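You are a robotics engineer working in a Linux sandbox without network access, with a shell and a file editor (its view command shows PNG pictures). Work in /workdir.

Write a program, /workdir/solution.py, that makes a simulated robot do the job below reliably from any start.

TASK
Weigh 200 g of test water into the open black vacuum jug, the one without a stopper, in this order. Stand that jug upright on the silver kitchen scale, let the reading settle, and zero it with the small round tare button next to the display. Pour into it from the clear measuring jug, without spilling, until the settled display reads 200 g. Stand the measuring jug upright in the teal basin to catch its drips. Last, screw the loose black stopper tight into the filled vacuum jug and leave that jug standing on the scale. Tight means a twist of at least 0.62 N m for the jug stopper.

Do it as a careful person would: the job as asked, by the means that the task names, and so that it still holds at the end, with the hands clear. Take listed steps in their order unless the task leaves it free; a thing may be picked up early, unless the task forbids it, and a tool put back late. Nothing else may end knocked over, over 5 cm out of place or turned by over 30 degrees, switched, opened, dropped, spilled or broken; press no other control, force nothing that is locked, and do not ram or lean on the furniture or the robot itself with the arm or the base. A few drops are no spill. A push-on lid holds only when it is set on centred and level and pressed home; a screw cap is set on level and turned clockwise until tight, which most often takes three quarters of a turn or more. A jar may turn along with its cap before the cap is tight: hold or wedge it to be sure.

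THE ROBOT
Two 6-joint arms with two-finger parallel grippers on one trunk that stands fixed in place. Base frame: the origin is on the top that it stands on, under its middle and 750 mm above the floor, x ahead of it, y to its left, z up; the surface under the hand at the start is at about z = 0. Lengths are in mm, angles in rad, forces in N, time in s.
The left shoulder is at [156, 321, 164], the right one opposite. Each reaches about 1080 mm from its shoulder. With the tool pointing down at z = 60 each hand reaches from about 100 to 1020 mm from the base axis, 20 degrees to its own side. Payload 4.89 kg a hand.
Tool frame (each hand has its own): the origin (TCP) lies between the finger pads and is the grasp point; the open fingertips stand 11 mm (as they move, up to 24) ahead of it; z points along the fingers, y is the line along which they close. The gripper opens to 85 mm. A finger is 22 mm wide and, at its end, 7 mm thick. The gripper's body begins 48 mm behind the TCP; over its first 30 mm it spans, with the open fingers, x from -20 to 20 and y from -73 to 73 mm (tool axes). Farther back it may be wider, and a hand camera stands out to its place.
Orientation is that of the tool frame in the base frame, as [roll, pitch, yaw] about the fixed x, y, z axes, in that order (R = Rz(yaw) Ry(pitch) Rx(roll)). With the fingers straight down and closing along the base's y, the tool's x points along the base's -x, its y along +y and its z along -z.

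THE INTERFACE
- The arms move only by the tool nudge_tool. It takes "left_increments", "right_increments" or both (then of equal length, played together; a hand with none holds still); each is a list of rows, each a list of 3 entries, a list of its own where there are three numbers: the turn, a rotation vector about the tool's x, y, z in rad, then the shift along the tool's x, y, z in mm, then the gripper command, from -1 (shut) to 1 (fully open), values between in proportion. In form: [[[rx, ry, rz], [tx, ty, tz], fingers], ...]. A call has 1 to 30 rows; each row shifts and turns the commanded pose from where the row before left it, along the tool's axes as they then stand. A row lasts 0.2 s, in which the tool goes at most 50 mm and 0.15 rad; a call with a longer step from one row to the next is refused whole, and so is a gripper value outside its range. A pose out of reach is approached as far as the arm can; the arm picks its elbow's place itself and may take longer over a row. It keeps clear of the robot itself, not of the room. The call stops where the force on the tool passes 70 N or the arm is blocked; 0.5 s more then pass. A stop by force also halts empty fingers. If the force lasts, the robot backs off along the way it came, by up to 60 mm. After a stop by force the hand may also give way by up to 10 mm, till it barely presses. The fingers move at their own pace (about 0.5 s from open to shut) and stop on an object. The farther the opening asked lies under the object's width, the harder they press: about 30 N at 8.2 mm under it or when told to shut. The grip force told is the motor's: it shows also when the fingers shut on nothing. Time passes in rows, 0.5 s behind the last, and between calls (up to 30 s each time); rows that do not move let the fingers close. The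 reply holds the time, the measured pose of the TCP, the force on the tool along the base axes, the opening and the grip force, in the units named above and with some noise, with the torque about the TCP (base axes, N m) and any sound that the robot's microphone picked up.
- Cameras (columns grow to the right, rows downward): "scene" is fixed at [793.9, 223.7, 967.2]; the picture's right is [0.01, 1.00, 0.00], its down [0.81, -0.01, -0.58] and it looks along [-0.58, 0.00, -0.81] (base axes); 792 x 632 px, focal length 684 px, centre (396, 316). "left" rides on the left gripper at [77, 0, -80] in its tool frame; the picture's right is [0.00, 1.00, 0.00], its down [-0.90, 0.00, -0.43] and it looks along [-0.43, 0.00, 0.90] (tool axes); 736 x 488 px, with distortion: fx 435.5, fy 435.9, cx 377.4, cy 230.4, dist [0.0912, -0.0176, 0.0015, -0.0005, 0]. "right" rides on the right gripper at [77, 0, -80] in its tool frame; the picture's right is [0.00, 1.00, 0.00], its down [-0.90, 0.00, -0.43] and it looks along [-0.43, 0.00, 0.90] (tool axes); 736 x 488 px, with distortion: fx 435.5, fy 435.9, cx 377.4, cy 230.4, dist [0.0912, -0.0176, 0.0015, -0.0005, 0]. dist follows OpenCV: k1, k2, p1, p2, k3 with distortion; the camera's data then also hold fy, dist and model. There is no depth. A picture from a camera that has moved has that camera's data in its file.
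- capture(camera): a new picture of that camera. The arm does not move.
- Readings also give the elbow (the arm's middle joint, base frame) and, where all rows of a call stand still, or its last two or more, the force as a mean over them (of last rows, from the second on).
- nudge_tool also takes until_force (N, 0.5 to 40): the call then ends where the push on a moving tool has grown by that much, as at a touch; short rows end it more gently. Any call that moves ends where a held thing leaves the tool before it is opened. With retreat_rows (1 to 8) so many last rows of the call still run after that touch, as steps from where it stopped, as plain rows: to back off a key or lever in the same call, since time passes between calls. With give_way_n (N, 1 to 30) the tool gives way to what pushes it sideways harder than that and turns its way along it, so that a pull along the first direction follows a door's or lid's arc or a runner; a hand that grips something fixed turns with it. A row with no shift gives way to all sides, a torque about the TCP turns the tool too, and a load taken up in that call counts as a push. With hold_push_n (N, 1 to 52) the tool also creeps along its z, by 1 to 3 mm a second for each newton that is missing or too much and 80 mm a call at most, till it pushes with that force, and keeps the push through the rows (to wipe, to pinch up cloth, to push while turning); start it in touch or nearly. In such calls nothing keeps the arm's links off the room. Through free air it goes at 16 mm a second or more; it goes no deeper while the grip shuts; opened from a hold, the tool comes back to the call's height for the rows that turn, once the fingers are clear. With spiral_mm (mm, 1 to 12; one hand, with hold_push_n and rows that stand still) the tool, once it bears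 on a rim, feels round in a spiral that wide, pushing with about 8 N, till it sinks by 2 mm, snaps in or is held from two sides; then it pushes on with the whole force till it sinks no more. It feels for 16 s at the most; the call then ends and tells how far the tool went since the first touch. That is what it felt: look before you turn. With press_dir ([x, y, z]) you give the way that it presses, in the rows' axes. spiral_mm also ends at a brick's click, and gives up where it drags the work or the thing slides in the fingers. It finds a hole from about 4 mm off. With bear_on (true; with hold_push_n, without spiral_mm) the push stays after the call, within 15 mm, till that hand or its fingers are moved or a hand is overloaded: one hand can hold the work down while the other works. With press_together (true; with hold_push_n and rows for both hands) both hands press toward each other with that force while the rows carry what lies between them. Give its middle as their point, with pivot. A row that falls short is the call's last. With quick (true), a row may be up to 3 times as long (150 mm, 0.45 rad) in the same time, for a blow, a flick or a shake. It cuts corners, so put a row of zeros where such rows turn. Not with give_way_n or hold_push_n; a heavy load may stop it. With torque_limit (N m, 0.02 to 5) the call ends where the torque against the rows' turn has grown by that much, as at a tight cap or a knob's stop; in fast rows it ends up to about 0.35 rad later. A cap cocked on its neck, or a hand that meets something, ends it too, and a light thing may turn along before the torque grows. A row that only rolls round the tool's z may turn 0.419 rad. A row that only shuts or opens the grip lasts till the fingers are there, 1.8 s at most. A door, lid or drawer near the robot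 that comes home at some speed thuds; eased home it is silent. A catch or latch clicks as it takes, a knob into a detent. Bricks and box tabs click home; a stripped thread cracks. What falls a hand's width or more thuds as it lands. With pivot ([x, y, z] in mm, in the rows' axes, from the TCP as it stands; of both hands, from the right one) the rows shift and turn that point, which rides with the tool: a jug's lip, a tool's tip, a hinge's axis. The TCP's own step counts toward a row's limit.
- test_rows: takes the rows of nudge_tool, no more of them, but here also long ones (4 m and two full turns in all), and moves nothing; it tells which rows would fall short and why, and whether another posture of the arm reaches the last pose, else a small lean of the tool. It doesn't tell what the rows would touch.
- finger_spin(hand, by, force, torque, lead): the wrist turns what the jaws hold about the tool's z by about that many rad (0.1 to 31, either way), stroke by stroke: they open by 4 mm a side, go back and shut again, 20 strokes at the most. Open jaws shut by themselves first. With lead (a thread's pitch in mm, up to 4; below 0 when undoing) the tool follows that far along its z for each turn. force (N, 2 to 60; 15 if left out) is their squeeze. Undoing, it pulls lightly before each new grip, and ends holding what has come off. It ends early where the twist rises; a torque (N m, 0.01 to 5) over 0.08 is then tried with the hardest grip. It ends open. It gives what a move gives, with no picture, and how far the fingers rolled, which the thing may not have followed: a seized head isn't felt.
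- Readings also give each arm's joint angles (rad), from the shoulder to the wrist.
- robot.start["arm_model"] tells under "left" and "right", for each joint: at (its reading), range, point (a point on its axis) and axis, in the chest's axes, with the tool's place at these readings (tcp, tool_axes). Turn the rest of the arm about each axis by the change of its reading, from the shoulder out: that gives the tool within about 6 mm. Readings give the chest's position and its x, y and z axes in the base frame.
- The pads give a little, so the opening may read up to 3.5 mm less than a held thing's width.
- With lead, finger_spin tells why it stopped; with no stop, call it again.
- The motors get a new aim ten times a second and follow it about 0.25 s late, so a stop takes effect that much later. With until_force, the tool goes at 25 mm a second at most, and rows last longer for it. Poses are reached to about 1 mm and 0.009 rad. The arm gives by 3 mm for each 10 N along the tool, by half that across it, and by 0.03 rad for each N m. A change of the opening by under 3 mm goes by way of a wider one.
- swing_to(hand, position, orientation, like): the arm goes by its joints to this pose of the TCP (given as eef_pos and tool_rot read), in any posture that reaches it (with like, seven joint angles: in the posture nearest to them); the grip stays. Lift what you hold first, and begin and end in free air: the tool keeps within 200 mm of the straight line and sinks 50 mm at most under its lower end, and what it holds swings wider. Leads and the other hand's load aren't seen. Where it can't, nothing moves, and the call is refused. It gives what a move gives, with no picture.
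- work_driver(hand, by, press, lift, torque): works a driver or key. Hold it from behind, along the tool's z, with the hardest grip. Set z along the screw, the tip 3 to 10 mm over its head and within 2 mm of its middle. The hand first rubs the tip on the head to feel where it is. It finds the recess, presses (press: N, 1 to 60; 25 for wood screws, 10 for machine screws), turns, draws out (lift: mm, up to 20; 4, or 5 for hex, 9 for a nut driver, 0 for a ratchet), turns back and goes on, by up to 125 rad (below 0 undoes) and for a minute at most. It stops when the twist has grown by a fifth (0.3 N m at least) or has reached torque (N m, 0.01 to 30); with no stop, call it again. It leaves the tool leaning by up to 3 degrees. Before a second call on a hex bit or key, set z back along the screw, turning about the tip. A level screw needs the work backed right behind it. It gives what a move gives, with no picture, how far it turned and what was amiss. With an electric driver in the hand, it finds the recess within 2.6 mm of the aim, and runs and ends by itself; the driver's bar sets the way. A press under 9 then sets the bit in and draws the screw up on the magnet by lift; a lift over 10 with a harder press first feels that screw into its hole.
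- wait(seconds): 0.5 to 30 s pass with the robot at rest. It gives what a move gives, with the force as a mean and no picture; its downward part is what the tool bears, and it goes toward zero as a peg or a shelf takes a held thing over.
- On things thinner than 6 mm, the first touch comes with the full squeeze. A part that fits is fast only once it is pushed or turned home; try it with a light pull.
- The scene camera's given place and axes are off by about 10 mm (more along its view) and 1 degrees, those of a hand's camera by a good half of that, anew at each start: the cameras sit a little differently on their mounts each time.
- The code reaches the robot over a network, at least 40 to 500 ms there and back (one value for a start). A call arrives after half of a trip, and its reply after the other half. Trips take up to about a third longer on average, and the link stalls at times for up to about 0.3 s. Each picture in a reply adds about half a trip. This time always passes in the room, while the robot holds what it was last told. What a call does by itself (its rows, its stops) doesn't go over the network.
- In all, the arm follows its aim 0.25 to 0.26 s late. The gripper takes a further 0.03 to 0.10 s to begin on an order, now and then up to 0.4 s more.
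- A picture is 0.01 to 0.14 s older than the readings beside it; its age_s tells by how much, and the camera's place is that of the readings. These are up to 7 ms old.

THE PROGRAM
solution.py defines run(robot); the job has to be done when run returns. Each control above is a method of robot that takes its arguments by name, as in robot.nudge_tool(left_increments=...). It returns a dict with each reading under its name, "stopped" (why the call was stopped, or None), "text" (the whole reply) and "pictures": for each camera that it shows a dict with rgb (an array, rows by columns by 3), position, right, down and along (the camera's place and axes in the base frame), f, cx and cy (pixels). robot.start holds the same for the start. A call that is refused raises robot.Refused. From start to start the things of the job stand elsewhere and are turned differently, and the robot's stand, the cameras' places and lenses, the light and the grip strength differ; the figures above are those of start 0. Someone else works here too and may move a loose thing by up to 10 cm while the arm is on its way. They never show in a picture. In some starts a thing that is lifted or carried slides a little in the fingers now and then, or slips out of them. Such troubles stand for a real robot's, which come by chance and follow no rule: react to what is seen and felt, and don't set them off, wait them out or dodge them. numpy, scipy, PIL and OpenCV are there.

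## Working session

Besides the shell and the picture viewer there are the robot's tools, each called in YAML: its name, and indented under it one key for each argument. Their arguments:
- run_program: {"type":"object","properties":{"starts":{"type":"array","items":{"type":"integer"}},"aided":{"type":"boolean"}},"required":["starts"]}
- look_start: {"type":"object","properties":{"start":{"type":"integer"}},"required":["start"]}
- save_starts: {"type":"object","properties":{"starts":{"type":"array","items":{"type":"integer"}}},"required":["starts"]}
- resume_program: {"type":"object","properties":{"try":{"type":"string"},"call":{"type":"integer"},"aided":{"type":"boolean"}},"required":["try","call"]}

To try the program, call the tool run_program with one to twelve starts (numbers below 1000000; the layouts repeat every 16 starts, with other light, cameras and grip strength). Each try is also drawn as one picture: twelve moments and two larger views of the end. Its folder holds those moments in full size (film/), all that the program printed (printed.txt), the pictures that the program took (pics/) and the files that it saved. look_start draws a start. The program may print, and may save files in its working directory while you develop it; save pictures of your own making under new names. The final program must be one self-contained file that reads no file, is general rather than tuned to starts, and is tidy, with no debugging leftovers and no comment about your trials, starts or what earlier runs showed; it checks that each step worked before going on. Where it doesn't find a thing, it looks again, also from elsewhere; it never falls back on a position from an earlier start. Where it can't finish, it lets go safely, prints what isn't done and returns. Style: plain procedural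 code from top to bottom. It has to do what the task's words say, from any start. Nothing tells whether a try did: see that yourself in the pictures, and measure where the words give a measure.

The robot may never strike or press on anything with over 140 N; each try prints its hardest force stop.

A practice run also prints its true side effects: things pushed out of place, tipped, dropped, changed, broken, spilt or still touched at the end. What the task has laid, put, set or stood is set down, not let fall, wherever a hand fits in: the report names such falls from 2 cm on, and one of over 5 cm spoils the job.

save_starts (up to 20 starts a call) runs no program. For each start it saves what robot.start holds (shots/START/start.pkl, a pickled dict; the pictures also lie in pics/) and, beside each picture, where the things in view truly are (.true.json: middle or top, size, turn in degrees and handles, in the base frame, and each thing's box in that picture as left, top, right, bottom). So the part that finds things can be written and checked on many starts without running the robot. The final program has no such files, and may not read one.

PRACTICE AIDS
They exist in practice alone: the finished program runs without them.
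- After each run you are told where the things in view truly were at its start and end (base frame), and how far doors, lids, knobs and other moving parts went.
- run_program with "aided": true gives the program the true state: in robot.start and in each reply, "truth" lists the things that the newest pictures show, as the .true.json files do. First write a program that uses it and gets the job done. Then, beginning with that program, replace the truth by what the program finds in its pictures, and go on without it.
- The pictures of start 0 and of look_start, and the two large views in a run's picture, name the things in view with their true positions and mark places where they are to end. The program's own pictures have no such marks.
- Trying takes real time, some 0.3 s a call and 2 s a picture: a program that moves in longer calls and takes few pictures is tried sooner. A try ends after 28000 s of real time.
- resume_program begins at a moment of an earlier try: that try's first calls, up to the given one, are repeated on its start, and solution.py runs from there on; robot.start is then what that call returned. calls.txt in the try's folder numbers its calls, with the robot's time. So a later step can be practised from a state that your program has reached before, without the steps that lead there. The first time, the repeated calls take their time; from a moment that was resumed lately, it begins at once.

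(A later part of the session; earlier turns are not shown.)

```bash
cd /workdir; cat dev/hook_log.py dev/build.sh dev/sub.py dev/vis.py dev/data.py dev/fake.py dev/moves.py
```

```text
# ======== DEV HOOK (logging only; perception is the real one) ========
import sys, os, pickle, re, traceback, time as _time
DEBUG = False
sys.stdout = open("log.txt", "w", buffering=1)
np.set_printoptions(precision=2, suppress=True, linewidth=200)
TRUE = {}
def true_place(name):
    key = {'jug': 'vacuum jug', 'measure': 'measuring jug', 'basin': 'plastic basin', 'stopper': 'jug stopper', 'scale': 'kitchen scale tare button', 'stack': 'jug base'}[name]
    t = TRUE.get(key)
    if name == 'basin' and 'basin' in TRUE: return np.r_[TRUE['basin']['top'][:2], 0, 0]
    if t is None: return None
    c = np.array(t['centre'], float); a = radians(t.get('yaw', 0)); z = t.get('foot_top_z', [0])[0]
    if name == 'jug': return np.r_[(c+19*heading(a))[:2], z, wrap(a+pi)]
    if name == 'measure': return np.r_[(c-15*heading(a))[:2], z, a]
    if name == 'scale': return np.r_[c[:2], 0, radians(TRUE.get('kitchen scale pan', TRUE.get('kitchen scale', {'yaw': -90}))['yaw']+90)]
    return np.r_[c[:2], z if name == 'stopper' else 0, 0]
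def say(*a): print('%d %.0fs' % (bot.robot.n, bot.reply['time']), *a)
def who(k=2):
    f = sys._getframe(k); L = []
    while f and len(L) < 3 and f.f_code.co_name not in ('run', '<module>'):
        if not f.f_code.co_name.startswith(('w_', '<')): L.append(f.f_code.co_name)
        f = f.f_back
    return '<'.join(L)
class Spy:
    def __init__(s, robot): s.r = robot; s.start = robot.start; s.Refused = robot.Refused; s.note(robot.start); s.n = 0
    def note(s, r):
        for t in r.get('truth', []): TRUE[t['name']] = t
        s.last = r.get('truth', [])
        return r
    def __getattr__(s, k):
        def w_call(**kw):
            s.n += 1
            r = s.note(getattr(s.r, k)(**kw))
            if r.get('stopped') and 'as much as was asked' not in r['stopped']: say('   STOP', who(), r['stopped'][:300])
            h = [l for l in r.get('text', '').split('\n') if l.startswith('heard')]
            if h: say('   ', h, who())
            return r
        return w_call
def wrapped(name):
    def deco(f):
        old = globals()[name]
        def w_f(*a, **k): return f(old, *a, **k)
        f.__code__ = f.__code__.replace(co_name='w_'+name); globals()[name] = w_f
    return deco
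@wrapped('look')
def _(old, hand, *a):
    shot = old(hand, *a)
    d = dict(vars(shot)); d.update(v2=True, truth=dict(TRUE), seen=[t['name'] for t in bot.robot.last], places={n: true_place(n) for n in WORDS}, believed=dict(bot.places),
        mount=bot.mount[hand], correction=bot.correction[hand], rgb=cv2.imencode('.png', shot.rgb)[1], load=shot.load and dict(vars(shot.load)), tilt=getattr(bot, 'tilt', 0))
    w = who().split('<'); f = sys._getframe(2); nm = f.f_locals.get('name', '')
    pickle.dump(d, open('s%03d_%s_%s.pkl' % (bot.robot.n, hand[0], '_'.join([w[0], nm] if nm else w[:2])), 'wb'))
    return shot
@wrapped('calibrate')
def _(old, hand, shots):
    old(hand, shots); say('calib', hand, len(shots), bot.correction[hand][0], 500*turn_vector(bot.correction[hand][1]))
@wrapped('best_place')
def _(old, name, shots, reach=None):
    p, q = old(name, shots, reach); t = true_place(name); e = ''
    if t is not None:
        e = p-t; e[3] = np.degrees(wrap(e[3])) if name in ('jug', 'measure', 'scale') else 0; e = 'err %s' % np.round(e, 1)
    say('place', name, who(), len(shots), reach, np.round(np.r_[p[:3], np.degrees(p[3])], 1), 'q %.2f' % q, e, 'LOW' if q < GOOD_FIT[name] else '')
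    return p, q
@wrapped('check_load')
def _(old, hand, *a):
    c = old(hand, *a); l = bot.load[hand]; P = compose(measured(hand), l.pose); t = TRUE.get(WORDS[l.name] if l.name == 'measure' else 'jug stopper'); e = ''
    if t: e = 'err %s tilt %.1f true %s' % (np.round(carried(P, (15, 0, 72.5) if l.name == 'measure' else (0, 0, 16.5))-t['centre'], 1), np.degrees(np.arccos(min(1, P[1][2, 2]))), t['tilt'])
    say('load', l.name, who(), 'change %.1f' % c, 'w', width(hand), e)
    return c
@wrapped('grams_shown')
def _(old):
    g = old(); say('grams', g, 'tilt %.2f' % getattr(bot, 'tilt', 0), 'real %.2f' % (np.degrees(np.arccos(min(1, compose(measured('right'), bot.load['right'].pose)[1][2, 2]))) if bot.load['right'] else 0), bot.reply.get('right_mean force'))
    return g
@wrapped('set_fingers')
def _(old, hand, o):
    w = old(hand, o)
    if o == SHUT: say('shut', hand, who(), w, reading(hand, 'force'))
    return w
@wrapped('weight')
def _(old, hand):
    w = old(hand); say('weight', hand, w); return w
@wrapped('feel')
def _(old, hand, pose, *a):
    r = old(hand, pose, *a)
    if r: say('touch', hand, who(), measured(hand)[0], 'short by', measured(hand)[0]-pose[0], reading(hand, 'force'))
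    return r
@wrapped('trim')
def _(old, hand, pose, *a):
    n, e0 = bot.robot.n, measured(hand)[0]-bot.aim[hand][0]; old(hand, pose, *a)
    if TRIMLOG: say('trim', who(), bot.robot.n-n, e0, measured(hand)[0]-pose[0])
@wrapped('follow')
def _(old, hand, poses, **k):
    r = old(hand, poses, **k)
    if np.linalg.norm(measured(hand)[0]-bot.aim[hand][0]) > 8 or (r and 'as much as was asked' not in r): say('   OFF', who(), len(poses), measured(hand)[0], bot.aim[hand][0], joint_angles(hand), [l for l in bot.reply.get('text', '').split('\n') if not l.startswith(('left_', 'right_', 'chest', 'time', 'truth'))][:4])
    if 'torque_limit' in k: say('turn q7 %.2f' % joint_angles(hand)[6], measured(hand)[0]-in_mouth(0, 0)[:3]-STOPPER_GRIP*UP, reading(hand, 'force'), reading(hand, 'torque'), 'R', reading('right', 'force'), reading('right', 'torque'), 'lim %.2f' % k['torque_limit'])
    return r
@wrapped('roomiest')
def _(old, options, rate, enough=15.0, least=-4.0):
    seen = []
    def w_r(o):
        seen.append(rate(o)); return seen[-1]
    try: return old(options, w_r, enough, least)
    finally:
        if max(seen) < enough or len(seen) > 14: say('   room', who(), len(seen), '%.0f' % max(seen))
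TRIMLOG = True
@wrapped('run')
def _(old, robot):
    try: old(Spy(robot))
    except Exception: traceback.print_exc(file=sys.stdout)
    say('end')
#!/bin/bash
cd /workdir; cat src/a_motion.py src/b_vision.py src/c_job.py "$@" > solution.py; python3 -c "import ast;ast.parse(open('solution.py').read())"
def sub(path, old, new):
    s=open(path).read(); assert s.count(old)==1,(s.count(old),old); open(path,'w').write(s.replace(old,new))
A,B,C='/workdir/src/a_motion.py','/workdir/src/b_vision.py','/workdir/src/c_job.py'
import sys; sys.path.insert(0,'/workdir/dev')
from data import *
import data,time
DEBUG=False
exec(open('/workdir/src/a_motion.py').read()); exec(open('/workdir/src/b_vision.py').read())
np.set_printoptions(precision=2,suppress=True,linewidth=200)
def load(run,pat='s*'):
    S=data.shots(run,pat)
    for s in S:
        if not hasattr(s,'given'):
            import json
            J=[j for j in sorted(glob.glob(f'/workdir/runs/{run}/pics/*.json')) if 'true' not in j and '/000_' not in j]
            s.given=given_pose(json.load(open(J[sorted(glob.glob(f'/workdir/runs/{run}/s*.pkl')).index(s.file)])))
        s.edges=None
        if not hasattr(s,'v2'): s.places['scale']=s.places['scale']+(-85,-52,0,0)
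    return S
def draw(s,name,pose,im=None,col=(255,0,0)):
    im=s.rgb.copy() if im is None else im
    L=outline(name,seen_from(pose,camera(s)[0])); c,r,i=project(s,carried(pose,L[:,:3]))
    for x,y in zip(c[i],r[i]): cv2.circle(im,(int(round(x)),int(round(y))),1,col,-1)
    return im
def err(p,t,name):
    d=p-t; d[3]=np.degrees(wrap(d[3])) if name in('jug','measure','scale') else 0; return d[[0,1,3]]
def setup(run,fresh=False):
    f=f'/workdir/runs/{run}/calib.pk'
    bot.correction={h:(np.zeros(3),np.eye(3)) for h in REST}; bot.places={}; bot.mount={}
    for h in REST:
        S=load(run,f's0[0-3]*_{h[0]}_survey'); bot.mount[h]=S[0].mount
        if fresh or not os.path.exists(f): calibrate(h,S)
    if fresh or not os.path.exists(f): pickle.dump(bot.correction,open(f,'wb'))
    bot.correction=pickle.load(open(f,'rb'))
import pickle,glob,cv2,numpy as np,os
from types import SimpleNamespace
def shot(f):
    d=pickle.load(open(f,'rb')); d['rgb']=cv2.imdecode(d['rgb'],1) if d['rgb'].ndim<3 else d['rgb']; d['file']=f
    return SimpleNamespace(**d)
def shots(run,pat='s*'):
    return [shot(f) for f in sorted(glob.glob(f'/workdir/runs/{run}/{pat}.pkl'))]
def sheet(imgs,cols,scale,labels=None,out='/workdir/dev/a.png'):
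    T=[]
    for k,im in enumerate(imgs):
        if im.ndim==2: im=np.dstack([im]*3)
        im=cv2.resize(np.ascontiguousarray(np.clip(im,0,255).astype(np.uint8)),None,fx=scale,fy=scale,interpolation=cv2.INTER_AREA if scale<1 else cv2.INTER_CUBIC)
        if labels: cv2.putText(im,labels[k],(3,12),0,0.42,(255,255,0),1,cv2.LINE_AA)
        T.append(im)
    h=max(t.shape[0] for t in T); w=max(t.shape[1] for t in T)
    S=np.zeros((h*((len(T)+cols-1)//cols),w*cols,3),np.uint8)
    for k,t in enumerate(T): S[k//cols*h:k//cols*h+t.shape[0],k%cols*w:k%cols*w+t.shape[1]]=t
    cv2.imwrite(out,S[...,::-1])
if __name__=='__main__':
    import sys
    S=[s for a in sys.argv[3:] for s in shots(*a.split('/'))]
    sheet([s.rgb for s in S],int(sys.argv[1]),float(sys.argv[2]),[s.file.split('/')[-2][4:]+' '+os.path.basename(s.file)[:-4] for s in S])
# offline kinematic stand-in: perfect motion and perception, no physics; checks planning on all layouts
import sys, pickle, json, os, time, io, numpy as np
from scipy.spatial.transform import Rotation as Rot
def load(s):
    os.makedirs(f'/tmp/fake_start{s}',exist_ok=True); os.chdir(f'/tmp/fake_start{s}')
    G={}; out=sys.stdout
    src=''.join(open('/workdir/'+f).read() for f in('src/a_motion.py','src/b_vision.py','src/c_job.py','dev/hook_log.py'))
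    exec(compile(src,'sol','exec'),G); G['TRIMLOG']=False
    return G,out
class Fake:
    Refused=RuntimeError
    def __init__(s,G,k):
        s.G=G; d=pickle.load(open(f'/workdir/shots/{k}/start.pkl','rb')); s.start=d; s.r=dict(d); s.r['pictures']={}; s.r['stopped']=None
        T={}
        for c in ['scene','left','right']:
            for t in json.load(open(f'/workdir/shots/{k}/pics/000_{c}.true.json'))['things']: T[t['name']]=t
        b=np.array(T['kitchen scale tare button']['centre'])+[67,52,0]
        T['jug stopper']=dict(name='jug stopper',centre=b+[10,-160,0],foot_top_z=[0,33])
        T['jug base']=dict(name='jug base',centre=b+[0,-300,0])
        s.T=T; d['truth']=list(T.values()); s.pose={h:(np.array(d[h+'_eef_pos']),Rot.from_euler('xyz',d[h+'_tool_rot']).as_matrix()) for h in('left','right')}
        s.turned=0; s.g=0; s.tight={}
    def rep(s,t=0,stop=None):
        s.r['time']+=t+.25
        for h,(p,R) in s.pose.items():
            s.r[h+'_eef_pos']=p.tolist(); s.r[h+'_tool_rot']=Rot.from_matrix(R).as_euler('xyz').tolist(); s.r[h+'_mean force']=[0,0,-5]
        s.r['truth']=[]; return dict(s.r,stopped=stop)
    def nudge_tool(s,**kw):
        G=s.G; bot=G['bot']; n=0; st=[]; f=sys._getframe(1)
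        while f: st.append(f.f_code.co_name); f=f.f_back
        for h in s.pose:
            for rv,t,g in kw.get(h+'_increments',[]):
                assert np.linalg.norm(t)<=50 and np.linalg.norm(rv)<=0.15,(rv,t); n+=1
                p,R=s.pose[h]; p=p+R@t; R=R@Rot.from_rotvec(rv).as_matrix(); w=42.5*(g+1)
                if w==0: w=s.r[h+'_width'] if 'set_fingers' not in st else 0 if 'zero_scale' in st else 78 if 'stand_jug_on_scale' in st else 71 if 'take_stopper' in st or h=='left' else 21.6
                s.r[h+'_width']=w; L=bot.load[h]
                if 'until_force' in kw and L:
                    floor={'jug':18,'measure':4,'stopper':207}[L.name] if 'clear_hands' not in st else 0
                    if G['compose']((p,R),L.pose)[0][2]<floor-.5: return s.rep(n*.2+.5,'as much as was asked')
                if 'torque_limit' in kw:
                    s.turned+=rv[2]; p=p-[0,0,rv[2]*.64]
                    if s.turned>6.5: return s.rep(n*.2+.5,'torque grew as much as was asked')
                s.pose[h]=(p,R)
                q=G['posture'](h,(p,R),s.r[h+'_joint angles'],False)
                if q is None or G['posture'](h,(p,R),q) is None: print('UNREACH',h,p,q,st[3:7])
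                if q is not None: s.r[h+'_joint angles']=q.tolist(); s.audit(h,q,st)
        return s.rep(n*.2+.5)
    def swing_to(s,hand,position,orientation,like):
        s.pose[hand]=(np.array(position),Rot.from_euler('xyz',orientation).as_matrix()); s.r[hand+'_joint angles']=like; s.audit(hand,np.array(like),['survey']); print('SWING',np.round(position)); return s.rep(2)
    def audit(s,h,q,st):
        G=s.G; bot=G['bot']; B=G['arm_balls'](h,q); L=[l.name for l in bot.load.values() if l]
        step=[x for x in st if x in [f.__name__ for _,f in G['STEPS']]+['clear_hands']][0]
        for n in ('jug','stack','measure'):
            if n in L: continue
            P=G['on_thing'](bot.places.get(n,G['true_place'](n)),G['surface'](n,20))
            d=(np.linalg.norm(B[:,None,:3]-P[None],axis=2).min(1)-B[:,3]); k=(step,h[0],n)
            if d.min()<12 and d.min()<s.tight.get(k,(99,))[0]: s.tight[k]=(round(d.min()),int(d.argmin()))
        d=np.hypot(B[:,0],B[:,1])-B[:,3]-14; k=(step,h[0],'mast')
        if d.min()<12 and d.min()<s.tight.get(k,(99,))[0]: s.tight[k]=(round(d.min()),int(d.argmin()))
    def wait(s,seconds): return s.rep(seconds)
def stub(G,F,moves={}):
    bot=G['bot']
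    def locate(name,shots,reach=None):
        if name not in bot.places: bot.places[name]=G['true_place'](name)+moves.get(name,0)
        if reach==G['FAR'] and len(shots)<2 and 'find' in G['who'](1): print('ONE VIEW',name)
        return True
    def grams():
        if not bot.tare_pressed: return 464
        F.g=max(F.g,int((getattr(bot,'tilt',0)-55)*19)); return F.g
    from types import SimpleNamespace as NS
    G.update(locate=locate,look=lambda h,s=.7:(s and G['wait'](s),NS(hand=h))[1],calibrate=lambda h,s:None,check_load=lambda h,s=0:0,grams_shown=grams)
if __name__=='__main__':
    for k in map(int,sys.argv[1:]):
        G,out=load(k); t=time.time(); F=Fake(G,k); stub(G,F)
        G['run'](F); sys.stdout=out
        import re
        L=[re.sub(r'^\d+ \d+s +','',l.strip()) if ' end' not in l else l.strip() for l in open('log.txt') if not re.search(r's (shut|touch|weight|turn)',l)]
        print('==',k,'%.0fs'%(time.time()-t),' | '.join(L).replace('room ','').replace('travel<try_travel','tt'),'TIGHT',F.tight,flush=True)
# list jumps of the true places between successive looks
import sys; sys.path.insert(0,'/workdir/dev')
from data import *
for run in sys.argv[1:]:
    last={}; print('==',run)
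    for f in sorted(glob.glob(f'/workdir/runs/{run}/s*.pkl'),key=lambda f:int(os.path.basename(f)[1:].split('_')[0])):
        d=pickle.load(open(f,'rb'))
        for n in d['seen']:
            if n not in('vacuum jug','measuring jug','basin','jug stopper','kitchen scale tare button'): continue
            t=d['truth'][n]; c=np.r_[t.get('centre',t.get('top')),t.get('yaw',0)]
            held=d['load'] and {'jug':'vacuum jug','measure':'measuring jug','stopper':'jug stopper'}[d['load']['name']]==n
            if n in last and np.linalg.norm((c-last[n][0])[:3])>8 and not held and not last[n][1]: print('  ',os.path.basename(f)[:34],n,last[n][0],'->',c,'since',last[n][2])
            last[n]=c,held,os.path.basename(f)[:4]
```

```bash
cd /workdir; ls runs; for s in 17; do echo == $s; grep -v "trim" runs/014_start$s/log.txt | cut -c1-210; done
```

```text
002_start0
003_start0
004_start0
005_start0
006_start0
007_start0
008_start0
008_start2
009_start0
009_start2
010_start11
010_start14
011_start11
011_start6
012_start6
013_start6
014_start16
014_start17
014_start19
014_start21
014_start24
014_start30
015_start30
016_start30
== 17
16 40s calib right 4 [1.69 6.04 2.25] [-1.2   0.21 -0.04]
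30 73s calib left 4 [ 0.15 -6.65 -4.26] [0.97 1.09 1.7 ]
30 73s place jug locate<survey 8 None [248.4 381.4   0.   95.4] q 0.46 err [ 1.1 -0.8  0.  -1.6] 
30 73s place measure locate<survey 8 None [356.9 -50.5   0.  -90.2] q 0.50 err [ 0.9 -0.5  0.  -0.2] 
30 73s place basin locate<survey 8 None [397.7 179.    0.    0. ] q 0.80 err [ 1.7 -1.   0.   0. ] 
30 73s place stopper locate<survey 8 None [187.7  39.6   0.    0. ] q 0.52  
30 73s place stack locate<survey 8 None [ 177.3 -100.8    0.     0. ] q 0.62 err [ 1.3 -0.8  0.   0. ] 
30 73s place scale locate<survey 8 None [110.3 147.3   0.   -0.3] q 0.75 err [ 1.3 -0.7  0.  -0.3] 
37 106s place scale locate<find<stand_jug_on_scale 2 130.0 [109.4 147.    0.   -0.2] q 0.77 err [ 0.4 -1.   0.  -0.2] 
37 106s    room travel<try_travel<find 12 -59
40 111s    room travel<try_travel<find 12 -90
43 115s place jug locate<find<stand_jug_on_scale 2 130.0 [247.9 381.2   0.   95.5] q 0.47 err [ 0.6 -0.9  0.  -1.5] 
46 121s place jug locate<confirm<stand_jug_on_scale 1 15.0 [246.7 380.7   0.   96.6] q 0.39 err [-0.6 -1.5  0.  -0.4] 
54 133s shut left grip<stand_jug_on_scale 78.1 [-2.1 -0.6  3.1]
56 137s weight left 4.6
59 143s place scale locate<confirm<stand_jug_on_scale 1 15.0 [111.8 147.1   0.   -0. ] q 0.11 err [ 2.8 -0.9  0.  -0. ] LOW
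Trying to stand the vacuum jug on the scale: the scale is no longer where it was.
70 165s touch left set_down<clear_hands [247.1 379.7 208.3] short by [ 0.4  -0.98 19.8 ] [-0.3  0.2 -2.1]
81 186s place scale locate<find<stand_jug_on_scale 2 130.0 [109.4 147.    0.   -0.2] q 0.76 err [ 0.4 -1.   0.  -0.2] 
81 186s    room travel<try_travel<find 12 -66
84 192s    room travel<try_travel<find 12 -98
87 196s place jug locate<find<stand_jug_on_scale 2 130.0 [248.8 377.7   0.   96.6] q 0.44 err [ 1.1 -0.4  0.  -1.4] 
87 196s    room travel<stand_jug_on_scale 14 9
90 205s place jug locate<confirm<stand_jug_on_scale 1 15.0 [249.4 380.2   0.   97.2] q 0.37 err [0.  0.1 0.  0.2] 
96 214s shut left grip<stand_jug_on_scale 78.0 [ 3.7  1.7 -0.5]
98 218s weight left 6.56
101 225s place scale locate<confirm<stand_jug_on_scale 1 15.0 [109.5 147.3   0.   -0.1] q 0.50 err [ 0.5 -0.7  0.  -0.1] 
106 231s touch left set_down<stand_jug_on_scale [199.  202.2 225.1] short by [-0.58  0.52 18.6 ] [ 0.4 -0.1 -4. ]
110 236s place jug locate<confirm<stand_jug_on_scale 1 15.0 [219.6 199.6  18.   -0. ] q 0.42 err [ 1.6 -0.1  0.  -1. ] 
Trying to stand the vacuum jug on the scale: the vacuum jug has been moved.
123 258s place scale locate<find<stand_jug_on_scale 2 130.0 [109.4 147.1   0.   -0.1] q 0.61 err [ 0.4 -0.9  0.  -0.1] 
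129 268s place jug locate<find<stand_jug_on_scale 2 130.0 [219.1 199.5  18.    1.7] q 0.46 err [ 1.1 -0.2  0.   0.7] 
132 276s place jug locate<confirm<stand_jug_on_scale 1 15.0 [219.4 199.5  18.   -0. ] q 0.40 err [ 1.4 -0.2  0.  -1. ] 
138 286s shut left grip<stand_jug_on_scale 78.1 [ 1.1 -0.7 -0.3]
140 289s weight left 4.29
143 292s place scale locate<confirm<stand_jug_on_scale 1 15.0 [109.6 147.5   0.   -0.1] q 0.55 err [ 0.6 -0.5  0.  -0.1] 
146 297s touch left set_down<stand_jug_on_scale [198.3 202.  219. ] short by [-1.18  0.1  12.5 ] [-0.5  0.1 -3.4]
150 301s place jug locate<confirm<stand_jug_on_scale 1 15.0 [198.  202.1  18.    0. ] q 0.42 err [ 1.   0.4  0.  -1. ] 
153 307s place scale locate<face_display<zero_scale 1 130.0 [109.1 147.5   0.   -0.3] q 0.54 err [ 0.1 -0.5  0.  -0.3] 
154 307s grams 464 tilt 0.00 real 0.00 [0.12, -0.22, -0.24]
156 309s grams 464 tilt 0.00 real 0.00 [0.06, -0.19, -0.11]
158 311s grams 464 tilt 0.00 real 0.00 [0.29, -0.02, 0.01]
159 313s shut left zero_scale 0.0 [0.9 0.1 0.2]
159 313s    room zero_scale 57 17
163 322s place scale locate<confirm<zero_scale 1 15.0 [108.5 147.5   0.   -0.3] q 0.60 err [-0.5 -0.5  0.  -0.3] 
172 334s     ['heard: click'] follow<feel<zero_scale
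172 336s touch left zero_scale [108.1 146.8  44.7] short by [-2.02 -1.06  9.21] [ 0.9 -0.6  2.5]
177 346s place scale locate<face_display<zero_scale 1 130.0 [109.1 147.6   0.   -0.4] q 0.56 err [ 0.1 -0.4  0.  -0.4] 
178 346s grams 0 tilt 0.00 real 0.00 [-0.09, -0.18, -0.02]
180 349s grams 0 tilt 0.00 real 0.00 [-0.2, 0.18, 0.18]
182 351s grams 0 tilt 0.00 real 0.00 [-0.01, 0.01, -0.11]
190 368s place measure locate<find<find_measure 2 130.0 [356.7 -49.9   0.  -89.7] q 0.55 err [0.7 0.1 0.  0.3] 
193 375s place scale locate<face_display<pour 1 130.0 [109.  147.7   0.   -0.3] q 0.56 err [-0.  -0.3  0.  -0.3] 
194 375s grams 0 tilt 0.00 real 0.00 [0.14, -0.01, -0.23]
196 378s grams 0 tilt 0.00 real 0.00 [-0.07, 0.11, -0.17]
198 380s grams 0 tilt 0.00 real 0.00 [0.0, -0.12, 0.15]
201 388s place measure locate<confirm<take_measure 1 15.0 [357.  -50.4   0.  -89.7] q 0.45 err [ 1.  -0.4  0.   0.3] 
210 400s place measure locate<confirm<take_measure 1 15.0 [356.8 -50.4   0.  -89.6] q 0.44 err [ 0.8 -0.4  0.   0.4] 
213 405s shut right grip<take_measure<pour 21.4 [-1.  -3.7  2.8]
215 410s weight right 5.5
217 411s load measure take_measure<pour change 8.6 w 21.4 err [0.6 1.1 7.9] tilt 0.6 true 0
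218 411s    STOP follow<go<move stopped in row 11 (right hand): the held thing left the tool; the commanded pose is now the measured one
Trying to pour 200 g of water: the right arm was stopped on its way (stopped in row 11 (right hand): the held thing left the tool; the commanded pose is now the measured one).
234 445s place measure locate<find<find_measure 2 130.0 [ 362.6 -108.3    0.   -90.9] q 0.51 err [ 0.4 -0.3  0.   0.1] 
237 453s place scale locate<face_display<pour 1 130.0 [109.2 147.4   0.   -0.2] q 0.56 err [ 0.2 -0.6  0.  -0.2] 
238 453s grams 0 tilt 0.00 real 0.00 [0.14, 0.0, 0.0]
240 456s grams 0 tilt 0.00 real 0.00 [0.23, 0.07, -0.12]
242 458s grams 0 tilt 0.00 real 0.00 [-0.14, 0.07, -0.17]
245 466s place measure locate<confirm<take_measure 1 15.0 [ 362.7 -109.6    0.   -90.5] q 0.44 err [ 0.5 -1.6  0.   0.5] 
255 479s place measure locate<confirm<take_measure 1 15.0 [ 362.6 -109.3    0.   -91.3] q 0.40 err [ 0.4 -1.3  0.  -0.3] 
258 484s shut right grip<take_measure<pour 21.2 [-0.3 -5.5  2.8]
260 488s weight right 5.53
262 490s load measure take_measure<pour change 8.0 w 21.2 err [0.4 0.9 8.2] tilt 0.8 true 1
266 499s load measure pour change 22.9 w 21.2 err [ 1.  -0.3 -1. ] tilt 24.6 true 25
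268 501s place scale locate<confirm<pour 1 15.0 [109.2 147.4   0.   -0.3] q 0.56 err [ 0.2 -0.6  0.  -0.3] 
270 503s place jug locate<confirm<pour 1 15.0 [200.8 197.2  18.    7.4] q 0.25 err [ 3.8 -4.4  0.   6.4] LOW
Trying to pour 200 g of water: the vacuum jug is no longer where it was.
282 530s touch right set_down<clear_hands [ 359.9 -189.9  126.3] short by [-0.32 -0.94 11.74] [-0.1  0.  -5.7]
294 551s place measure locate<find<find_measure 2 130.0 [ 360.5 -111.7    0.   -93.6] q 0.52 err [ 0.5 -0.7  0.   0.4] 
297 559s place scale locate<face_display<pour 1 130.0 [109.1 147.8   0.   -0.3] q 0.56 err [ 0.1 -0.2  0.  -0.3] 
298 559s grams 0 tilt 0.00 real 0.00 [0.23, 0.14, -0.12]
300 561s grams 0 tilt 0.00 real 0.00 [0.18, 0.01, 0.18]
302 563s grams 0 tilt 0.00 real 0.00 [0.06, -0.21, -0.09]
305 572s place measure locate<confirm<take_measure 1 15.0 [ 360.5 -112.3    0.   -93.9] q 0.44 err [ 0.4 -1.2  0.   0.1] 
317 587s place measure locate<confirm<take_measure 1 15.0 [ 360.5 -112.4    0.   -94.5] q 0.39 err [ 0.4 -1.4  0.  -0.5] 
320 592s shut right grip<take_measure<pour 21.1 [-1.1 -6.4  4. ]
322 596s weight right 5.48
324 598s load measure take_measure<pour change 6.1 w 21.1 err [0.9 1.7 5.9] tilt 1.0 true 1
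328 607s load measure pour change 1.1 w 21.1 err [0.9 3.5 5.4] tilt 19.9 true 22
330 609s place scale locate<confirm<pour 1 15.0 [109.2 147.8   0.   -0.2] q 0.55 err [ 0.2 -0.2  0.  -0.2] 
332 611s place jug locate<confirm<pour 1 15.0 [198.6 201.5  18.    3.5] q 0.26 err [ 1.6 -0.1  0.   2.5] LOW
Trying to pour 200 g of water: the vacuum jug is no longer where it was.
346 639s touch right set_down<clear_hands [ 352.2 -190.2  126.4] short by [-1.15  0.8  19.18] [-0.4 -0.3 -5.9]
358 660s place measure locate<find<find_measure 2 130.0 [ 361.5 -115.6    0.   -90.7] q 0.52 err [0.3 0.4 0.  0.3] 
361 668s place scale locate<face_display<pour 1 130.0 [108.9 147.4   0.   -0.2] q 0.56 err [-0.1 -0.6  0.  -0.2] 
362 668s grams 0 tilt 0.00 real 0.00 [0.01, -0.01, -0.04]
364 671s grams 0 tilt 0.00 real 0.00 [-0.21, 0.0, -0.02]
366 673s grams 0 tilt 0.00 real 0.00 [0.03, -0.01, 0.08]
369 681s place measure locate<confirm<take_measure 1 15.0 [ 361.5 -116.8    0.   -90.5] q 0.43 err [ 0.3 -0.8  0.   0.5] 
383 698s place measure locate<confirm<take_measure 1 15.0 [ 361.5 -116.4    0.   -91.4] q 0.39 err [ 0.2 -0.4  0.  -0.4] 
386 704s shut right grip<take_measure<pour 21.5 [-1.  -2.7 -0.1]
388 708s weight right 5.58
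390 709s load measure take_measure<pour change 12.1 w 21.0 err [ 0.6  0.7 11.8] tilt 0.8 true 1
394 719s load measure pour change 0.4 w 21.0 err [-0.1  5.2 10.8] tilt 19.9 true 21
396 721s place scale locate<confirm<pour 1 15.0 [108.8 147.4   0.   -0.3] q 0.56 err [-0.2 -0.6  0.  -0.3] 
398 723s place jug locate<confirm<pour 1 15.0 [199.8 198.   18.    8.1] q 0.26 err [ 2.8 -3.7  0.   7.1] LOW
Trying to pour 200 g of water: the vacuum jug is no longer where it was.
409 747s touch right set_down<clear_hands [ 359.4 -193.6  140.7] short by [ 0.02  0.87 18.93] [ 0.  -1.  -3.8]
The right hand could not withdraw: the measuring jug did not come to stand where it should.
Not done: pour 200 g of water; stand the measuring jug in the basin; set the stopper into the vacuum jug; screw the stopper tight.
410 748s end
```

```bash
cd /workdir; for s in 30 21; do echo == $s; grep -v "trim\|survey" runs/014_start$s/log.txt | cut -c1-190 | head -70; done; ls runs/014_*/s*load* runs/014_*/s*confirm*
```

```text
== 30
16 33s calib right 4 [-0.57  2.59  1.47] [ 5.01 -0.77 -1.78]
30 63s calib left 4 [ 3.24 -4.11  2.98] [0.42 2.13 5.7 ]
37 96s place scale locate<find<stand_jug_on_scale 2 130.0 [ 144.6 -101.1    0.    -0.3] q 0.76 err [-0.4  0.9  0.  -0.3] 
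43 105s place jug locate<find<stand_jug_on_scale 2 130.0 [359.9 186.4   0.  -27.1] q 0.47 err [1.6 1.5 0.  0.9] 
46 113s place jug locate<confirm<stand_jug_on_scale 1 15.0 [361.  186.1   0.  -28.7] q 0.39 err [ 2.7  1.2  0.  -0.7] 
52 121s shut left grip<stand_jug_on_scale 77.9 [-1.  -1.1 -0.4]
54 125s weight left 4.49
57 130s place scale locate<confirm<stand_jug_on_scale 1 15.0 [ 145.2 -100.9    0.    -0.2] q 0.44 err [ 0.2  1.1  0.  -0.2] LOW
Trying to stand the vacuum jug on the scale: the scale is no longer where it was.
65 146s touch left set_down<clear_hands [361.5 185.5 201.1] short by [ 0.54 -0.58 12.6 ] [-0.2  0.7 -2.2]
76 164s place scale locate<find<stand_jug_on_scale 2 130.0 [ 144.5 -100.9    0.    -0.2] q 0.77 err [-0.5  1.1  0.  -0.2] 
82 173s place jug locate<find<stand_jug_on_scale 2 130.0 [360.  188.1   0.  -27. ] q 0.48 err [0.8 1.1 0.  1. ] 
85 181s place jug locate<confirm<stand_jug_on_scale 1 15.0 [360.9 187.9   0.  -28.4] q 0.40 err [ 1.7  1.   0.  -0.4] 
93 192s shut left grip<stand_jug_on_scale 78.1 [-0.2  0.5  1.2]
95 195s weight left 4.79
98 201s place scale locate<confirm<stand_jug_on_scale 1 15.0 [ 145.7 -100.8    0.     0. ] q 0.45 err [0.7 1.2 0.  0. ] LOW
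Trying to stand the vacuum jug on the scale: the scale is no longer where it was.
108 218s touch left set_down<clear_hands [361.1 188.  201.1] short by [ 0.22  0.08 12.6 ] [ 0.1 -0.2 -2.5]
119 236s place scale locate<find<stand_jug_on_scale 2 130.0 [ 144.7 -101.1    0.    -0.2] q 0.76 err [-0.3  0.9  0.  -0.2] 
125 245s place jug locate<find<stand_jug_on_scale 2 130.0 [361.1 190.2   0.  -27.3] q 0.47 err [0.8 1.3 0.  0.7] 
128 253s place jug locate<confirm<stand_jug_on_scale 1 15.0 [362.1 189.9   0.  -28.9] q 0.40 err [ 1.8  1.   0.  -0.9] 
140 267s shut left grip<stand_jug_on_scale 78.7 [-1.8  0.9 -0.1]
142 270s weight left 4.47
145 276s place scale locate<confirm<stand_jug_on_scale 1 15.0 [ 145.6 -100.8    0.    -0.1] q 0.45 err [ 0.6  1.2  0.  -0.1] LOW
Trying to stand the vacuum jug on the scale: the scale is no longer where it was.
155 293s touch left set_down<clear_hands [362.1 189.9 201.1] short by [ 0.04 -0.02 12.6 ] [-0.9  0.7 -3.5]
166 311s place scale locate<find<stand_jug_on_scale 2 130.0 [ 144.5 -101.     0.    -0.2] q 0.77 err [-0.5  1.   0.  -0.2] 
172 320s place jug locate<find<stand_jug_on_scale 2 130.0 [364.5 198.1   0.  -28. ] q 0.48 err [1.1 0.9 0.  1. ] 
175 330s place jug locate<confirm<stand_jug_on_scale 1 15.0 [365.4 197.9   0.  -29.5] q 0.41 err [ 2.   0.7  0.  -0.5] 
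181 338s shut left grip<stand_jug_on_scale 78.1 [-2.1 -1.9  2.7]
183 342s weight left 4.55
186 347s place scale locate<confirm<stand_jug_on_scale 1 15.0 [ 146.1 -100.7    0.     0.1] q 0.46 err [1.1 1.3 0.  0.1] 
189 351s touch left set_down<stand_jug_on_scale [234.6 -46.6 219. ] short by [-0.09 -0.25 12.5 ] [ 0.1  0.1 -2.6]
193 355s place jug locate<confirm<stand_jug_on_scale 1 15.0 [235.3 -52.7  18.    0.2] q 0.43 err [ 1.3  1.6  0.  -0.8] 
196 360s place scale locate<face_display<zero_scale 1 130.0 [ 144.6 -100.9    0.    -0.3] q 0.57 err [-0.4  1.1  0.  -0.3] 
197 360s grams 464 tilt 0.00 real 0.00 [0.02, 0.09, -0.06]
199 362s grams 464 tilt 0.00 real 0.00 [0.1, 0.17, 0.01]
201 364s grams 464 tilt 0.00 real 0.00 [-0.05, -0.06, 0.09]
202 365s shut left zero_scale 0.0 [ 0.2 -0.1  0.5]
202 365s    room zero_scale 60 11
204 371s    STOP follow<go<move stopped in row 9 (left hand): the force on the tool passed its limit at 70 N (the readings are from after the stop); the commanded pose is now the measured on
Trying to zero the scale: the left arm was stopped on its way (stopped in row 9 (left hand): the force on the tool passed its limit at 70 N (the readings are from after the stop); the comman
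215 393s place scale locate<face_display<zero_scale 1 130.0 [ 144.8 -100.7    0.    -0.3] q 0.55 err [-0.2  1.3  0.  -0.3] 
216 393s grams 464 tilt 0.00 real 0.00 [-0.1, 0.22, 0.18]
218 395s grams 464 tilt 0.00 real 0.00 [-0.15, 0.06, -0.24]
220 397s grams 464 tilt 0.00 real 0.00 [0.07, 0.07, 0.19]
221 398s shut left zero_scale 0.0 [-0.1  0.2 -0.3]
221 398s    room zero_scale 60 11
225 408s place scale locate<confirm<zero_scale 1 15.0 [ 145.5 -101.2    0.     0. ] q 0.51 err [0.5 0.8 0.  0. ] 
234 419s     ['heard: click'] follow<feel<zero_scale
234 421s touch left zero_scale [ 145.3 -101.1   43.5] short by [-0.57 -1.53  8.01] [ 0.9 -0.6  2.9]
239 428s place scale locate<face_display<zero_scale 1 130.0 [ 144.7 -101.     0.    -0.2] q 0.60 err [-0.3  1.   0.  -0.2] 
240 428s grams 0 tilt 0.00 real 0.00 [-0.06, 0.02, -0.01]
242 430s grams 0 tilt 0.00 real 0.00 [0.03, -0.01, 0.13]
244 431s grams 0 tilt 0.00 real 0.00 [-0.07, -0.13, 0.16]
252 442s place measure locate<find<find_measure 2 130.0 [ 390.2 -299.3    0.   -89.9] q 0.54 err [-1.8  0.7  0.   0.1] 
255 450s place measure locate<confirm<turn_measure 1 15.0 [ 391.7 -299.     0.   -89.9] q 0.34 err [-0.3  1.   0.   0.1] 
263 460s shut right grip<turn_measure<pour 22.1 [-1.3  0.4  1.4]
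270 474s place scale locate<face_display<pour 1 130.0 [ 144.9 -100.9    0.    -0.2] q 0.62 err [-0.1  1.1  0.  -0.2] 
271 474s grams 0 tilt 0.00 real 0.00 [0.22, 0.04, -0.3]
273 476s grams 0 tilt 0.00 real 0.00 [-0.12, 0.09, 0.05]
275 477s grams 0 tilt 0.00 real 0.00 [-0.02, -0.19, -0.02]
275 477s    room travel<take_measure<pour 14 2
278 480s place measure locate<confirm<take_measure 1 15.0 [ 391.9 -297.8    0.   -20.9] q 0.35 err [-1.1  0.8  0.   0.1] 
293 495s place measure locate<confirm<take_measure 1 15.0 [ 392.  -297.7    0.   -20.9] q 0.35 err [-1.   0.9  0.   0.1] 
296 500s shut right grip<take_measure<pour 0.0 [0.3 0.3 0.1]
Trying to pour 200 g of water: the fingers did not get hold of the measuring jug.
314 529s place measure locate<find<find_measure 2 130.0 [ 391.7 -298.1    0.   -20.5] q 0.51 err [-1.3  0.5  0.   0.5] 
317 536s place scale locate<face_display<pour 1 130.0 [ 144.5 -100.5    0.    -0.4] q 0.57 err [-0.5  1.5  0.  -0.4] 
318 536s grams 0 tilt 0.00 real 0.00 [0.08, -0.04, 0.07]
== 21
16 43s calib right 4 [ 1.76  0.91 13.81] [-1.   -0.05  3.83]
30 80s calib left 4 [ 5.45 -2.59 -5.14] [ 2.14  2.15 -3.28]
37 112s place scale locate<find<stand_jug_on_scale 2 130.0 [172.1  17.7   0.   -0.2] q 0.77 err [-0.9  0.7  0.  -0.2] 
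37 112s    room travel<try_travel<find 12 -42
40 119s    room travel<try_travel<find 12 -86
43 125s place jug locate<find<stand_jug_on_scale 2 130.0 [ 262.1  339.2    0.  -142.6] q 0.42 err [ 0.3  1.3  0.  -1.6] 
47 142s place jug locate<confirm<stand_jug_on_scale 1 15.0 [ 261.6  338.1    0.  -142. ] q 0.39 err [-0.2  0.2  0.  -1. ] 
53 155s shut left grip<stand_jug_on_scale 78.0 [-2.   1.5  2.4]
55 160s weight left 4.56
59 170s place scale locate<confirm<stand_jug_on_scale 1 15.0 [172.5  17.6   0.   -0. ] q 0.69 err [-0.5  0.6  0.  -0. ] 
62 176s touch left set_down<stand_jug_on_scale [261.6  73.  219.5] short by [-0.66  0.6  13.  ] [-0.2 -0.6 -3.8]
66 182s place jug locate<confirm<stand_jug_on_scale 1 15.0 [260.8  75.2  18.    0.5] q 0.41 err [-0.2  1.5  0.  -0.5] 
69 189s place scale locate<face_display<zero_scale 1 130.0 [171.6  18.    0.   -0.2] q 0.57 err [-1.4  1.   0.  -0.2] 
70 189s grams 464 tilt 0.00 real 0.00 [0.23, -0.09, -0.05]
72 193s grams 464 tilt 0.00 real 0.00 [0.0, -0.19, 0.1]
74 196s grams 464 tilt 0.00 real 0.00 [-0.01, -0.03, 0.06]
75 199s shut left zero_scale 0.0 [0.1 0.4 0.2]
75 199s    room zero_scale 60 14
80 214s place scale locate<confirm<zero_scale 1 15.0 [172.4  18.1   0.   -0.4] q 0.60 err [-0.6  1.1  0.  -0.4] 
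89 229s     ['heard: click'] follow<feel<zero_scale
89 232s touch left zero_scale [173.3  17.7  44.1] short by [-1.43 -0.94  8.43] [0.1 0.1 2.3]
95 248s place scale locate<face_display<zero_scale 1 130.0 [171.5  18.    0.   -0.3] q 0.60 err [-1.5  1.   0.  -0.3] 
96 248s grams 0 tilt 0.00 real 0.00 [0.09, 0.11, 0.03]
98 252s grams 0 tilt 0.00 real 0.00 [0.02, -0.26, 0.0]
100 255s grams 0 tilt 0.00 real 0.00 [0.11, 0.04, -0.17]
108 274s place measure locate<find<find_measure 2 130.0 [ 427.9 -194.1    0.   111.1] q 0.55 err [-1.4 -0.1  0.   0.1] 
111 283s place scale locate<face_display<pour 1 130.0 [171.7  18.1   0.   -0.3] q 0.59 err [-1.3  1.1  0.  -0.3] 
112 283s grams 0 tilt 0.00 real 0.00 [0.19, 0.1, -0.2]
114 287s grams 0 tilt 0.00 real 0.00 [-0.23, -0.23, -0.03]
116 289s grams 0 tilt 0.00 real 0.00 [0.09, 0.16, -0.11]
119 297s place measure locate<confirm<take_measure 1 15.0 [ 428.2 -194.     0.   111. ] q 0.46 err [-1.2  0.   0.  -0. ] 
126 309s place measure locate<confirm<take_measure 1 15.0 [ 428.7 -195.3    0.   111.6] q 0.45 err [-0.6 -1.3  0.   0.6] 
129 316s shut right grip<take_measure<pour 21.9 [-1.6  6.   4.1]
131 321s weight right 5.61
133 323s load measure take_measure<pour change 13.3 w 21.3 err [ 0.1 -1.8 11.2] tilt 1.5 true 0
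139 347s load measure pour change 3.7 w 21.3 err [ 0.7  7.2 12.3] tilt 20.6 true 22
141 350s place scale locate<confirm<pour 1 15.0 [171.7  18.1   0.   -0.3] q 0.59 err [-1.3  1.1  0.  -0.3] 
143 353s place jug locate<confirm<pour 1 15.0 [259.4  75.2  18.    6.1] q 0.25 err [-1.6  1.5  0.   5.1] LOW
Trying to pour 200 g of water: the vacuum jug is no longer where it was.
156 394s touch right set_down<clear_hands [ 399.8 -120.1  128. ] short by [0.52 0.09 5.36] [ 0.2  0.1 -3.5]
The right hand could not withdraw: the measuring jug did not come to stand where it should.
166 416s place measure locate<find<find_measure 2 130.0 [ 430.3 -188.5    0.   105.9] q 0.54 err [-1.8 -0.1  0.  -0.1] 
169 425s place scale locate<face_display<pour 1 130.0 [171.8  17.8   0.   -0.2] q 0.59 err [-1.2  0.8  0.  -0.2] 
170 425s grams 0 tilt 0.00 real 35.49 [0.09, -0.22, 0.34]
172 429s grams 0 tilt 0.00 real 35.49 [0.04, -0.07, 0.03]
174 432s grams 0 tilt 0.00 real 35.37 [-0.1, 0.04, -0.01]
177 439s place measure locate<confirm<take_measure 1 15.0 [ 430.7 -188.2    0.   105.6] q 0.47 err [-1.4  0.2  0.  -0.4] 
186 455s place measure locate<confirm<take_measure 1 15.0 [ 431.1 -189.2    0.   106.5] q 0.49 err [-1.1 -0.8  0.   0.5] 
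189 462s shut right grip<take_measure<pour 21.9 [2.5 3.9 2.3]
191 467s weight right 5.53
193 468s load measure take_measure<pour change 11.0 w 21.5 err [ 0.5 -4.2  0.4] tilt 3.5 true 0
199 492s load measure pour change 12.1 w 21.5 err [0.3 2.8 2.2] tilt 25.3 true 24
201 495s place scale locate<confirm<pour 1 15.0 [171.8  17.7   0.   -0.2] q 0.59 err [-1.2  0.7  0.  -0.2] 
203 498s place jug locate<confirm<pour 1 15.0 [260.2  74.4  18.    6.5] q 0.26 err [-0.8  0.7  0.   5.5] LOW
Trying to pour 200 g of water: the vacuum jug is no longer where it was.
219 544s touch right set_down<clear_hands [ 407.5 -111.5  126.5] short by [-0.77 -0.13 21.48] [-0.3 -0.3 -4.5]
231 569s place measure locate<find<find_measure 2 130.0 [ 421.7 -185.2    0.   111.9] q 0.55 err [-1.   0.7  0.  -0.1] 
234 578s place scale locate<face_display<pour 1 130.0 [171.6  17.9   0.   -0.2] q 0.60 err [-1.4  0.9  0.  -0.2] 
235 578s grams 0 tilt 0.00 real 0.00 [0.01, -0.29, -0.09]
237 582s grams 0 tilt 0.00 real 0.00 [-0.05, 0.11, -0.13]
239 584s grams 0 tilt 0.00 real 0.00 [0.23, 0.01, 0.02]
242 592s place measure locate<confirm<take_measure 1 15.0 [ 421.9 -185.5    0.   112.9] q 0.46 err [-0.7  0.4  0.   0.9] 
249 605s place measure locate<confirm<take_measure 1 15.0 [ 422.4 -186.     0.   112.8] q 0.52 err [-0.2 -0.1  0.   0.8] 
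252 612s shut right grip<take_measure<pour 21.2 [-2.5  3.   1.5]
254 617s weight right 5.71
256 618s load measure take_measure<pour change 15.8 w 21.2 err [ 0.8 -1.2 16.6] tilt 2.3 true 2
Trying to pour 200 g of water: the measuring jug does not lie in the fingers as it should.
275 684s touch right set_down<clear_hands [ 391.3 -112.   130.8] short by [ 0.02  0.83 13.56] [-1.8  1.1 -3.7]
The right hand could not withdraw: the measuring jug did not come to stand where it should.
285 706s place measure locate<find<find_measure 2 130.0 [ 419.4 -176.2    0.   111. ] q 0.54 err [-0.9 -0.2  0.  -0. ] 
runs/014_start16/s046_l_confirm_jug.pkl
runs/014_start16/s061_l_confirm_scale.pkl
runs/014_start16/s091_l_confirm_jug.pkl
runs/014_start16/s104_l_confirm_scale.pkl
runs/014_start16/s134_l_confirm_jug.pkl
runs/014_start16/s152_l_confirm_scale.pkl
runs/014_start16/s185_l_confirm_jug.pkl
runs/014_start16/s200_l_confirm_scale.pkl
runs/014_start17/s046_l_confirm_jug.pkl
runs/014_start17/s059_l_confirm_scale.pkl
runs/014_start17/s090_l_confirm_jug.pkl
runs/014_start17/s101_l_confirm_scale.pkl
runs/014_start17/s110_l_confirm_jug.pkl
runs/014_start17/s132_l_confirm_jug.pkl
runs/014_start17/s143_l_confirm_scale.pkl
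runs/014_start17/s150_l_confirm_jug.pkl
runs/014_start17/s163_l_confirm_scale.pkl
runs/014_start17/s201_r_confirm_measure.pkl
runs/014_start17/s210_r_confirm_measure.pkl
runs/014_start17/s217_r_check_load_take_measure.pkl
runs/014_start17/s245_r_confirm_measure.pkl
runs/014_start17/s255_r_confirm_measure.pkl
runs/014_start17/s262_r_check_load_take_measure.pkl
runs/014_start17/s266_r_check_load_pour.pkl
runs/014_start17/s268_l_confirm_scale.pkl
runs/014_start17/s270_l_confirm_jug.pkl
runs/014_start17/s305_r_confirm_measure.pkl
runs/014_start17/s317_r_confirm_measure.pkl
runs/014_start17/s324_r_check_load_take_measure.pkl
runs/014_start17/s328_r_check_load_pour.pkl
runs/014_start17/s330_l_confirm_scale.pkl
runs/014_start17/s332_l_confirm_jug.pkl
runs/014_start17/s369_r_confirm_measure.pkl
runs/014_start17/s383_r_confirm_measure.pkl
runs/014_start17/s390_r_check_load_take_measure.pkl
runs/014_start17/s394_r_check_load_pour.pkl
runs/014_start17/s396_l_confirm_scale.pkl
runs/014_start17/s398_l_confirm_jug.pkl
runs/014_start19/s046_l_confirm_jug.pkl
runs/014_start19/s060_l_confirm_scale.pkl
runs/014_start19/s089_l_confirm_jug.pkl
runs/014_start19/s102_l_confirm_scale.pkl
runs/014_start19/s131_l_confirm_jug.pkl
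runs/014_start19/s144_l_confirm_scale.pkl
runs/014_start19/s175_l_confirm_jug.pkl
runs/014_start19/s188_l_confirm_scale.pkl
runs/014_start21/s047_l_confirm_jug.pkl
runs/014_start21/s059_l_confirm_scale.pkl
runs/014_start21/s066_l_confirm_jug.pkl
runs/014_start21/s080_l_confirm_scale.pkl
runs/014_start21/s119_r_confirm_measure.pkl
runs/014_start21/s126_r_confirm_measure.pkl
runs/014_start21/s133_r_check_load_take_measure.pkl
runs/014_start21/s139_r_check_load_pour.pkl
runs/014_start21/s141_l_confirm_scale.pkl
runs/014_start21/s143_l_confirm_jug.pkl
runs/014_start21/s177_r_confirm_measure.pkl
runs/014_start21/s186_r_confirm_measure.pkl
runs/014_start21/s193_r_check_load_take_measure.pkl
runs/014_start21/s199_r_check_load_pour.pkl
runs/014_start21/s201_l_confirm_scale.pkl
runs/014_start21/s203_l_confirm_jug.pkl
runs/014_start21/s242_r_confirm_measure.pkl
runs/014_start21/s249_r_confirm_measure.pkl
runs/014_start21/s256_r_check_load_take_measure.pkl
runs/014_start21/s262_r_check_load_pour.pkl
runs/014_start21/s296_r_confirm_measure.pkl
runs/014_start21/s305_r_confirm_measure.pkl
runs/014_start21/s312_r_check_load_take_measure.pkl
runs/014_start21/s318_r_check_load_pour.pkl
runs/014_start21/s320_l_confirm_scale.pkl
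runs/014_start21/s322_l_confirm_jug.pkl
runs/014_start24/s046_l_confirm_jug.pkl
runs/014_start24/s059_l_confirm_scale.pkl
runs/014_start24/s093_l_confirm_jug.pkl
runs/014_start24/s106_l_confirm_scale.pkl
runs/014_start24/s139_l_confirm_jug.pkl
runs/014_start24/s150_l_confirm_scale.pkl
runs/014_start24/s181_l_confirm_jug.pkl
runs/014_start24/s192_l_confirm_scale.pkl
runs/014_start30/s046_l_confirm_jug.pkl
runs/014_start30/s057_l_confirm_scale.pkl
runs/014_start30/s085_l_confirm_jug.pkl
runs/014_start30/s098_l_confirm_scale.pkl
runs/014_start30/s128_l_confirm_jug.pkl
runs/014_start30/s145_l_confirm_scale.pkl
runs/014_start30/s175_l_confirm_jug.pkl
runs/014_start30/s186_l_confirm_scale.pkl
runs/014_start30/s193_l_confirm_jug.pkl
runs/014_start30/s225_l_confirm_scale.pkl
runs/014_start30/s255_r_confirm_measure.pkl
runs/014_start30/s278_r_confirm_measure.pkl
runs/014_start30/s293_r_confirm_measure.pkl
runs/014_start30/s325_r_confirm_measure.pkl
runs/014_start30/s337_r_confirm_measure.pkl
runs/014_start30/s344_r_check_load_take_measure.pkl
runs/014_start30/s348_r_check_load_pour.pkl
runs/014_start30/s350_l_confirm_scale.pkl
runs/014_start30/s352_l_confirm_jug.pkl
runs/014_start30/s386_r_confirm_measure.pkl
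runs/014_start30/s395_r_confirm_measure.pkl
runs/014_start30/s402_r_check_load_take_measure.pkl
runs/014_start30/s407_r_check_load_pour.pkl
runs/014_start30/s409_l_confirm_scale.pkl
runs/014_start30/s411_l_confirm_jug.pkl
runs/014_start30/s447_r_confirm_measure.pkl
runs/014_start30/s456_r_confirm_measure.pkl
runs/014_start30/s463_r_check_load_take_measure.pkl
runs/014_start30/s468_r_check_load_pour.pkl
runs/014_start30/s470_l_confirm_scale.pkl
runs/014_start30/s472_l_confirm_jug.pkl
```

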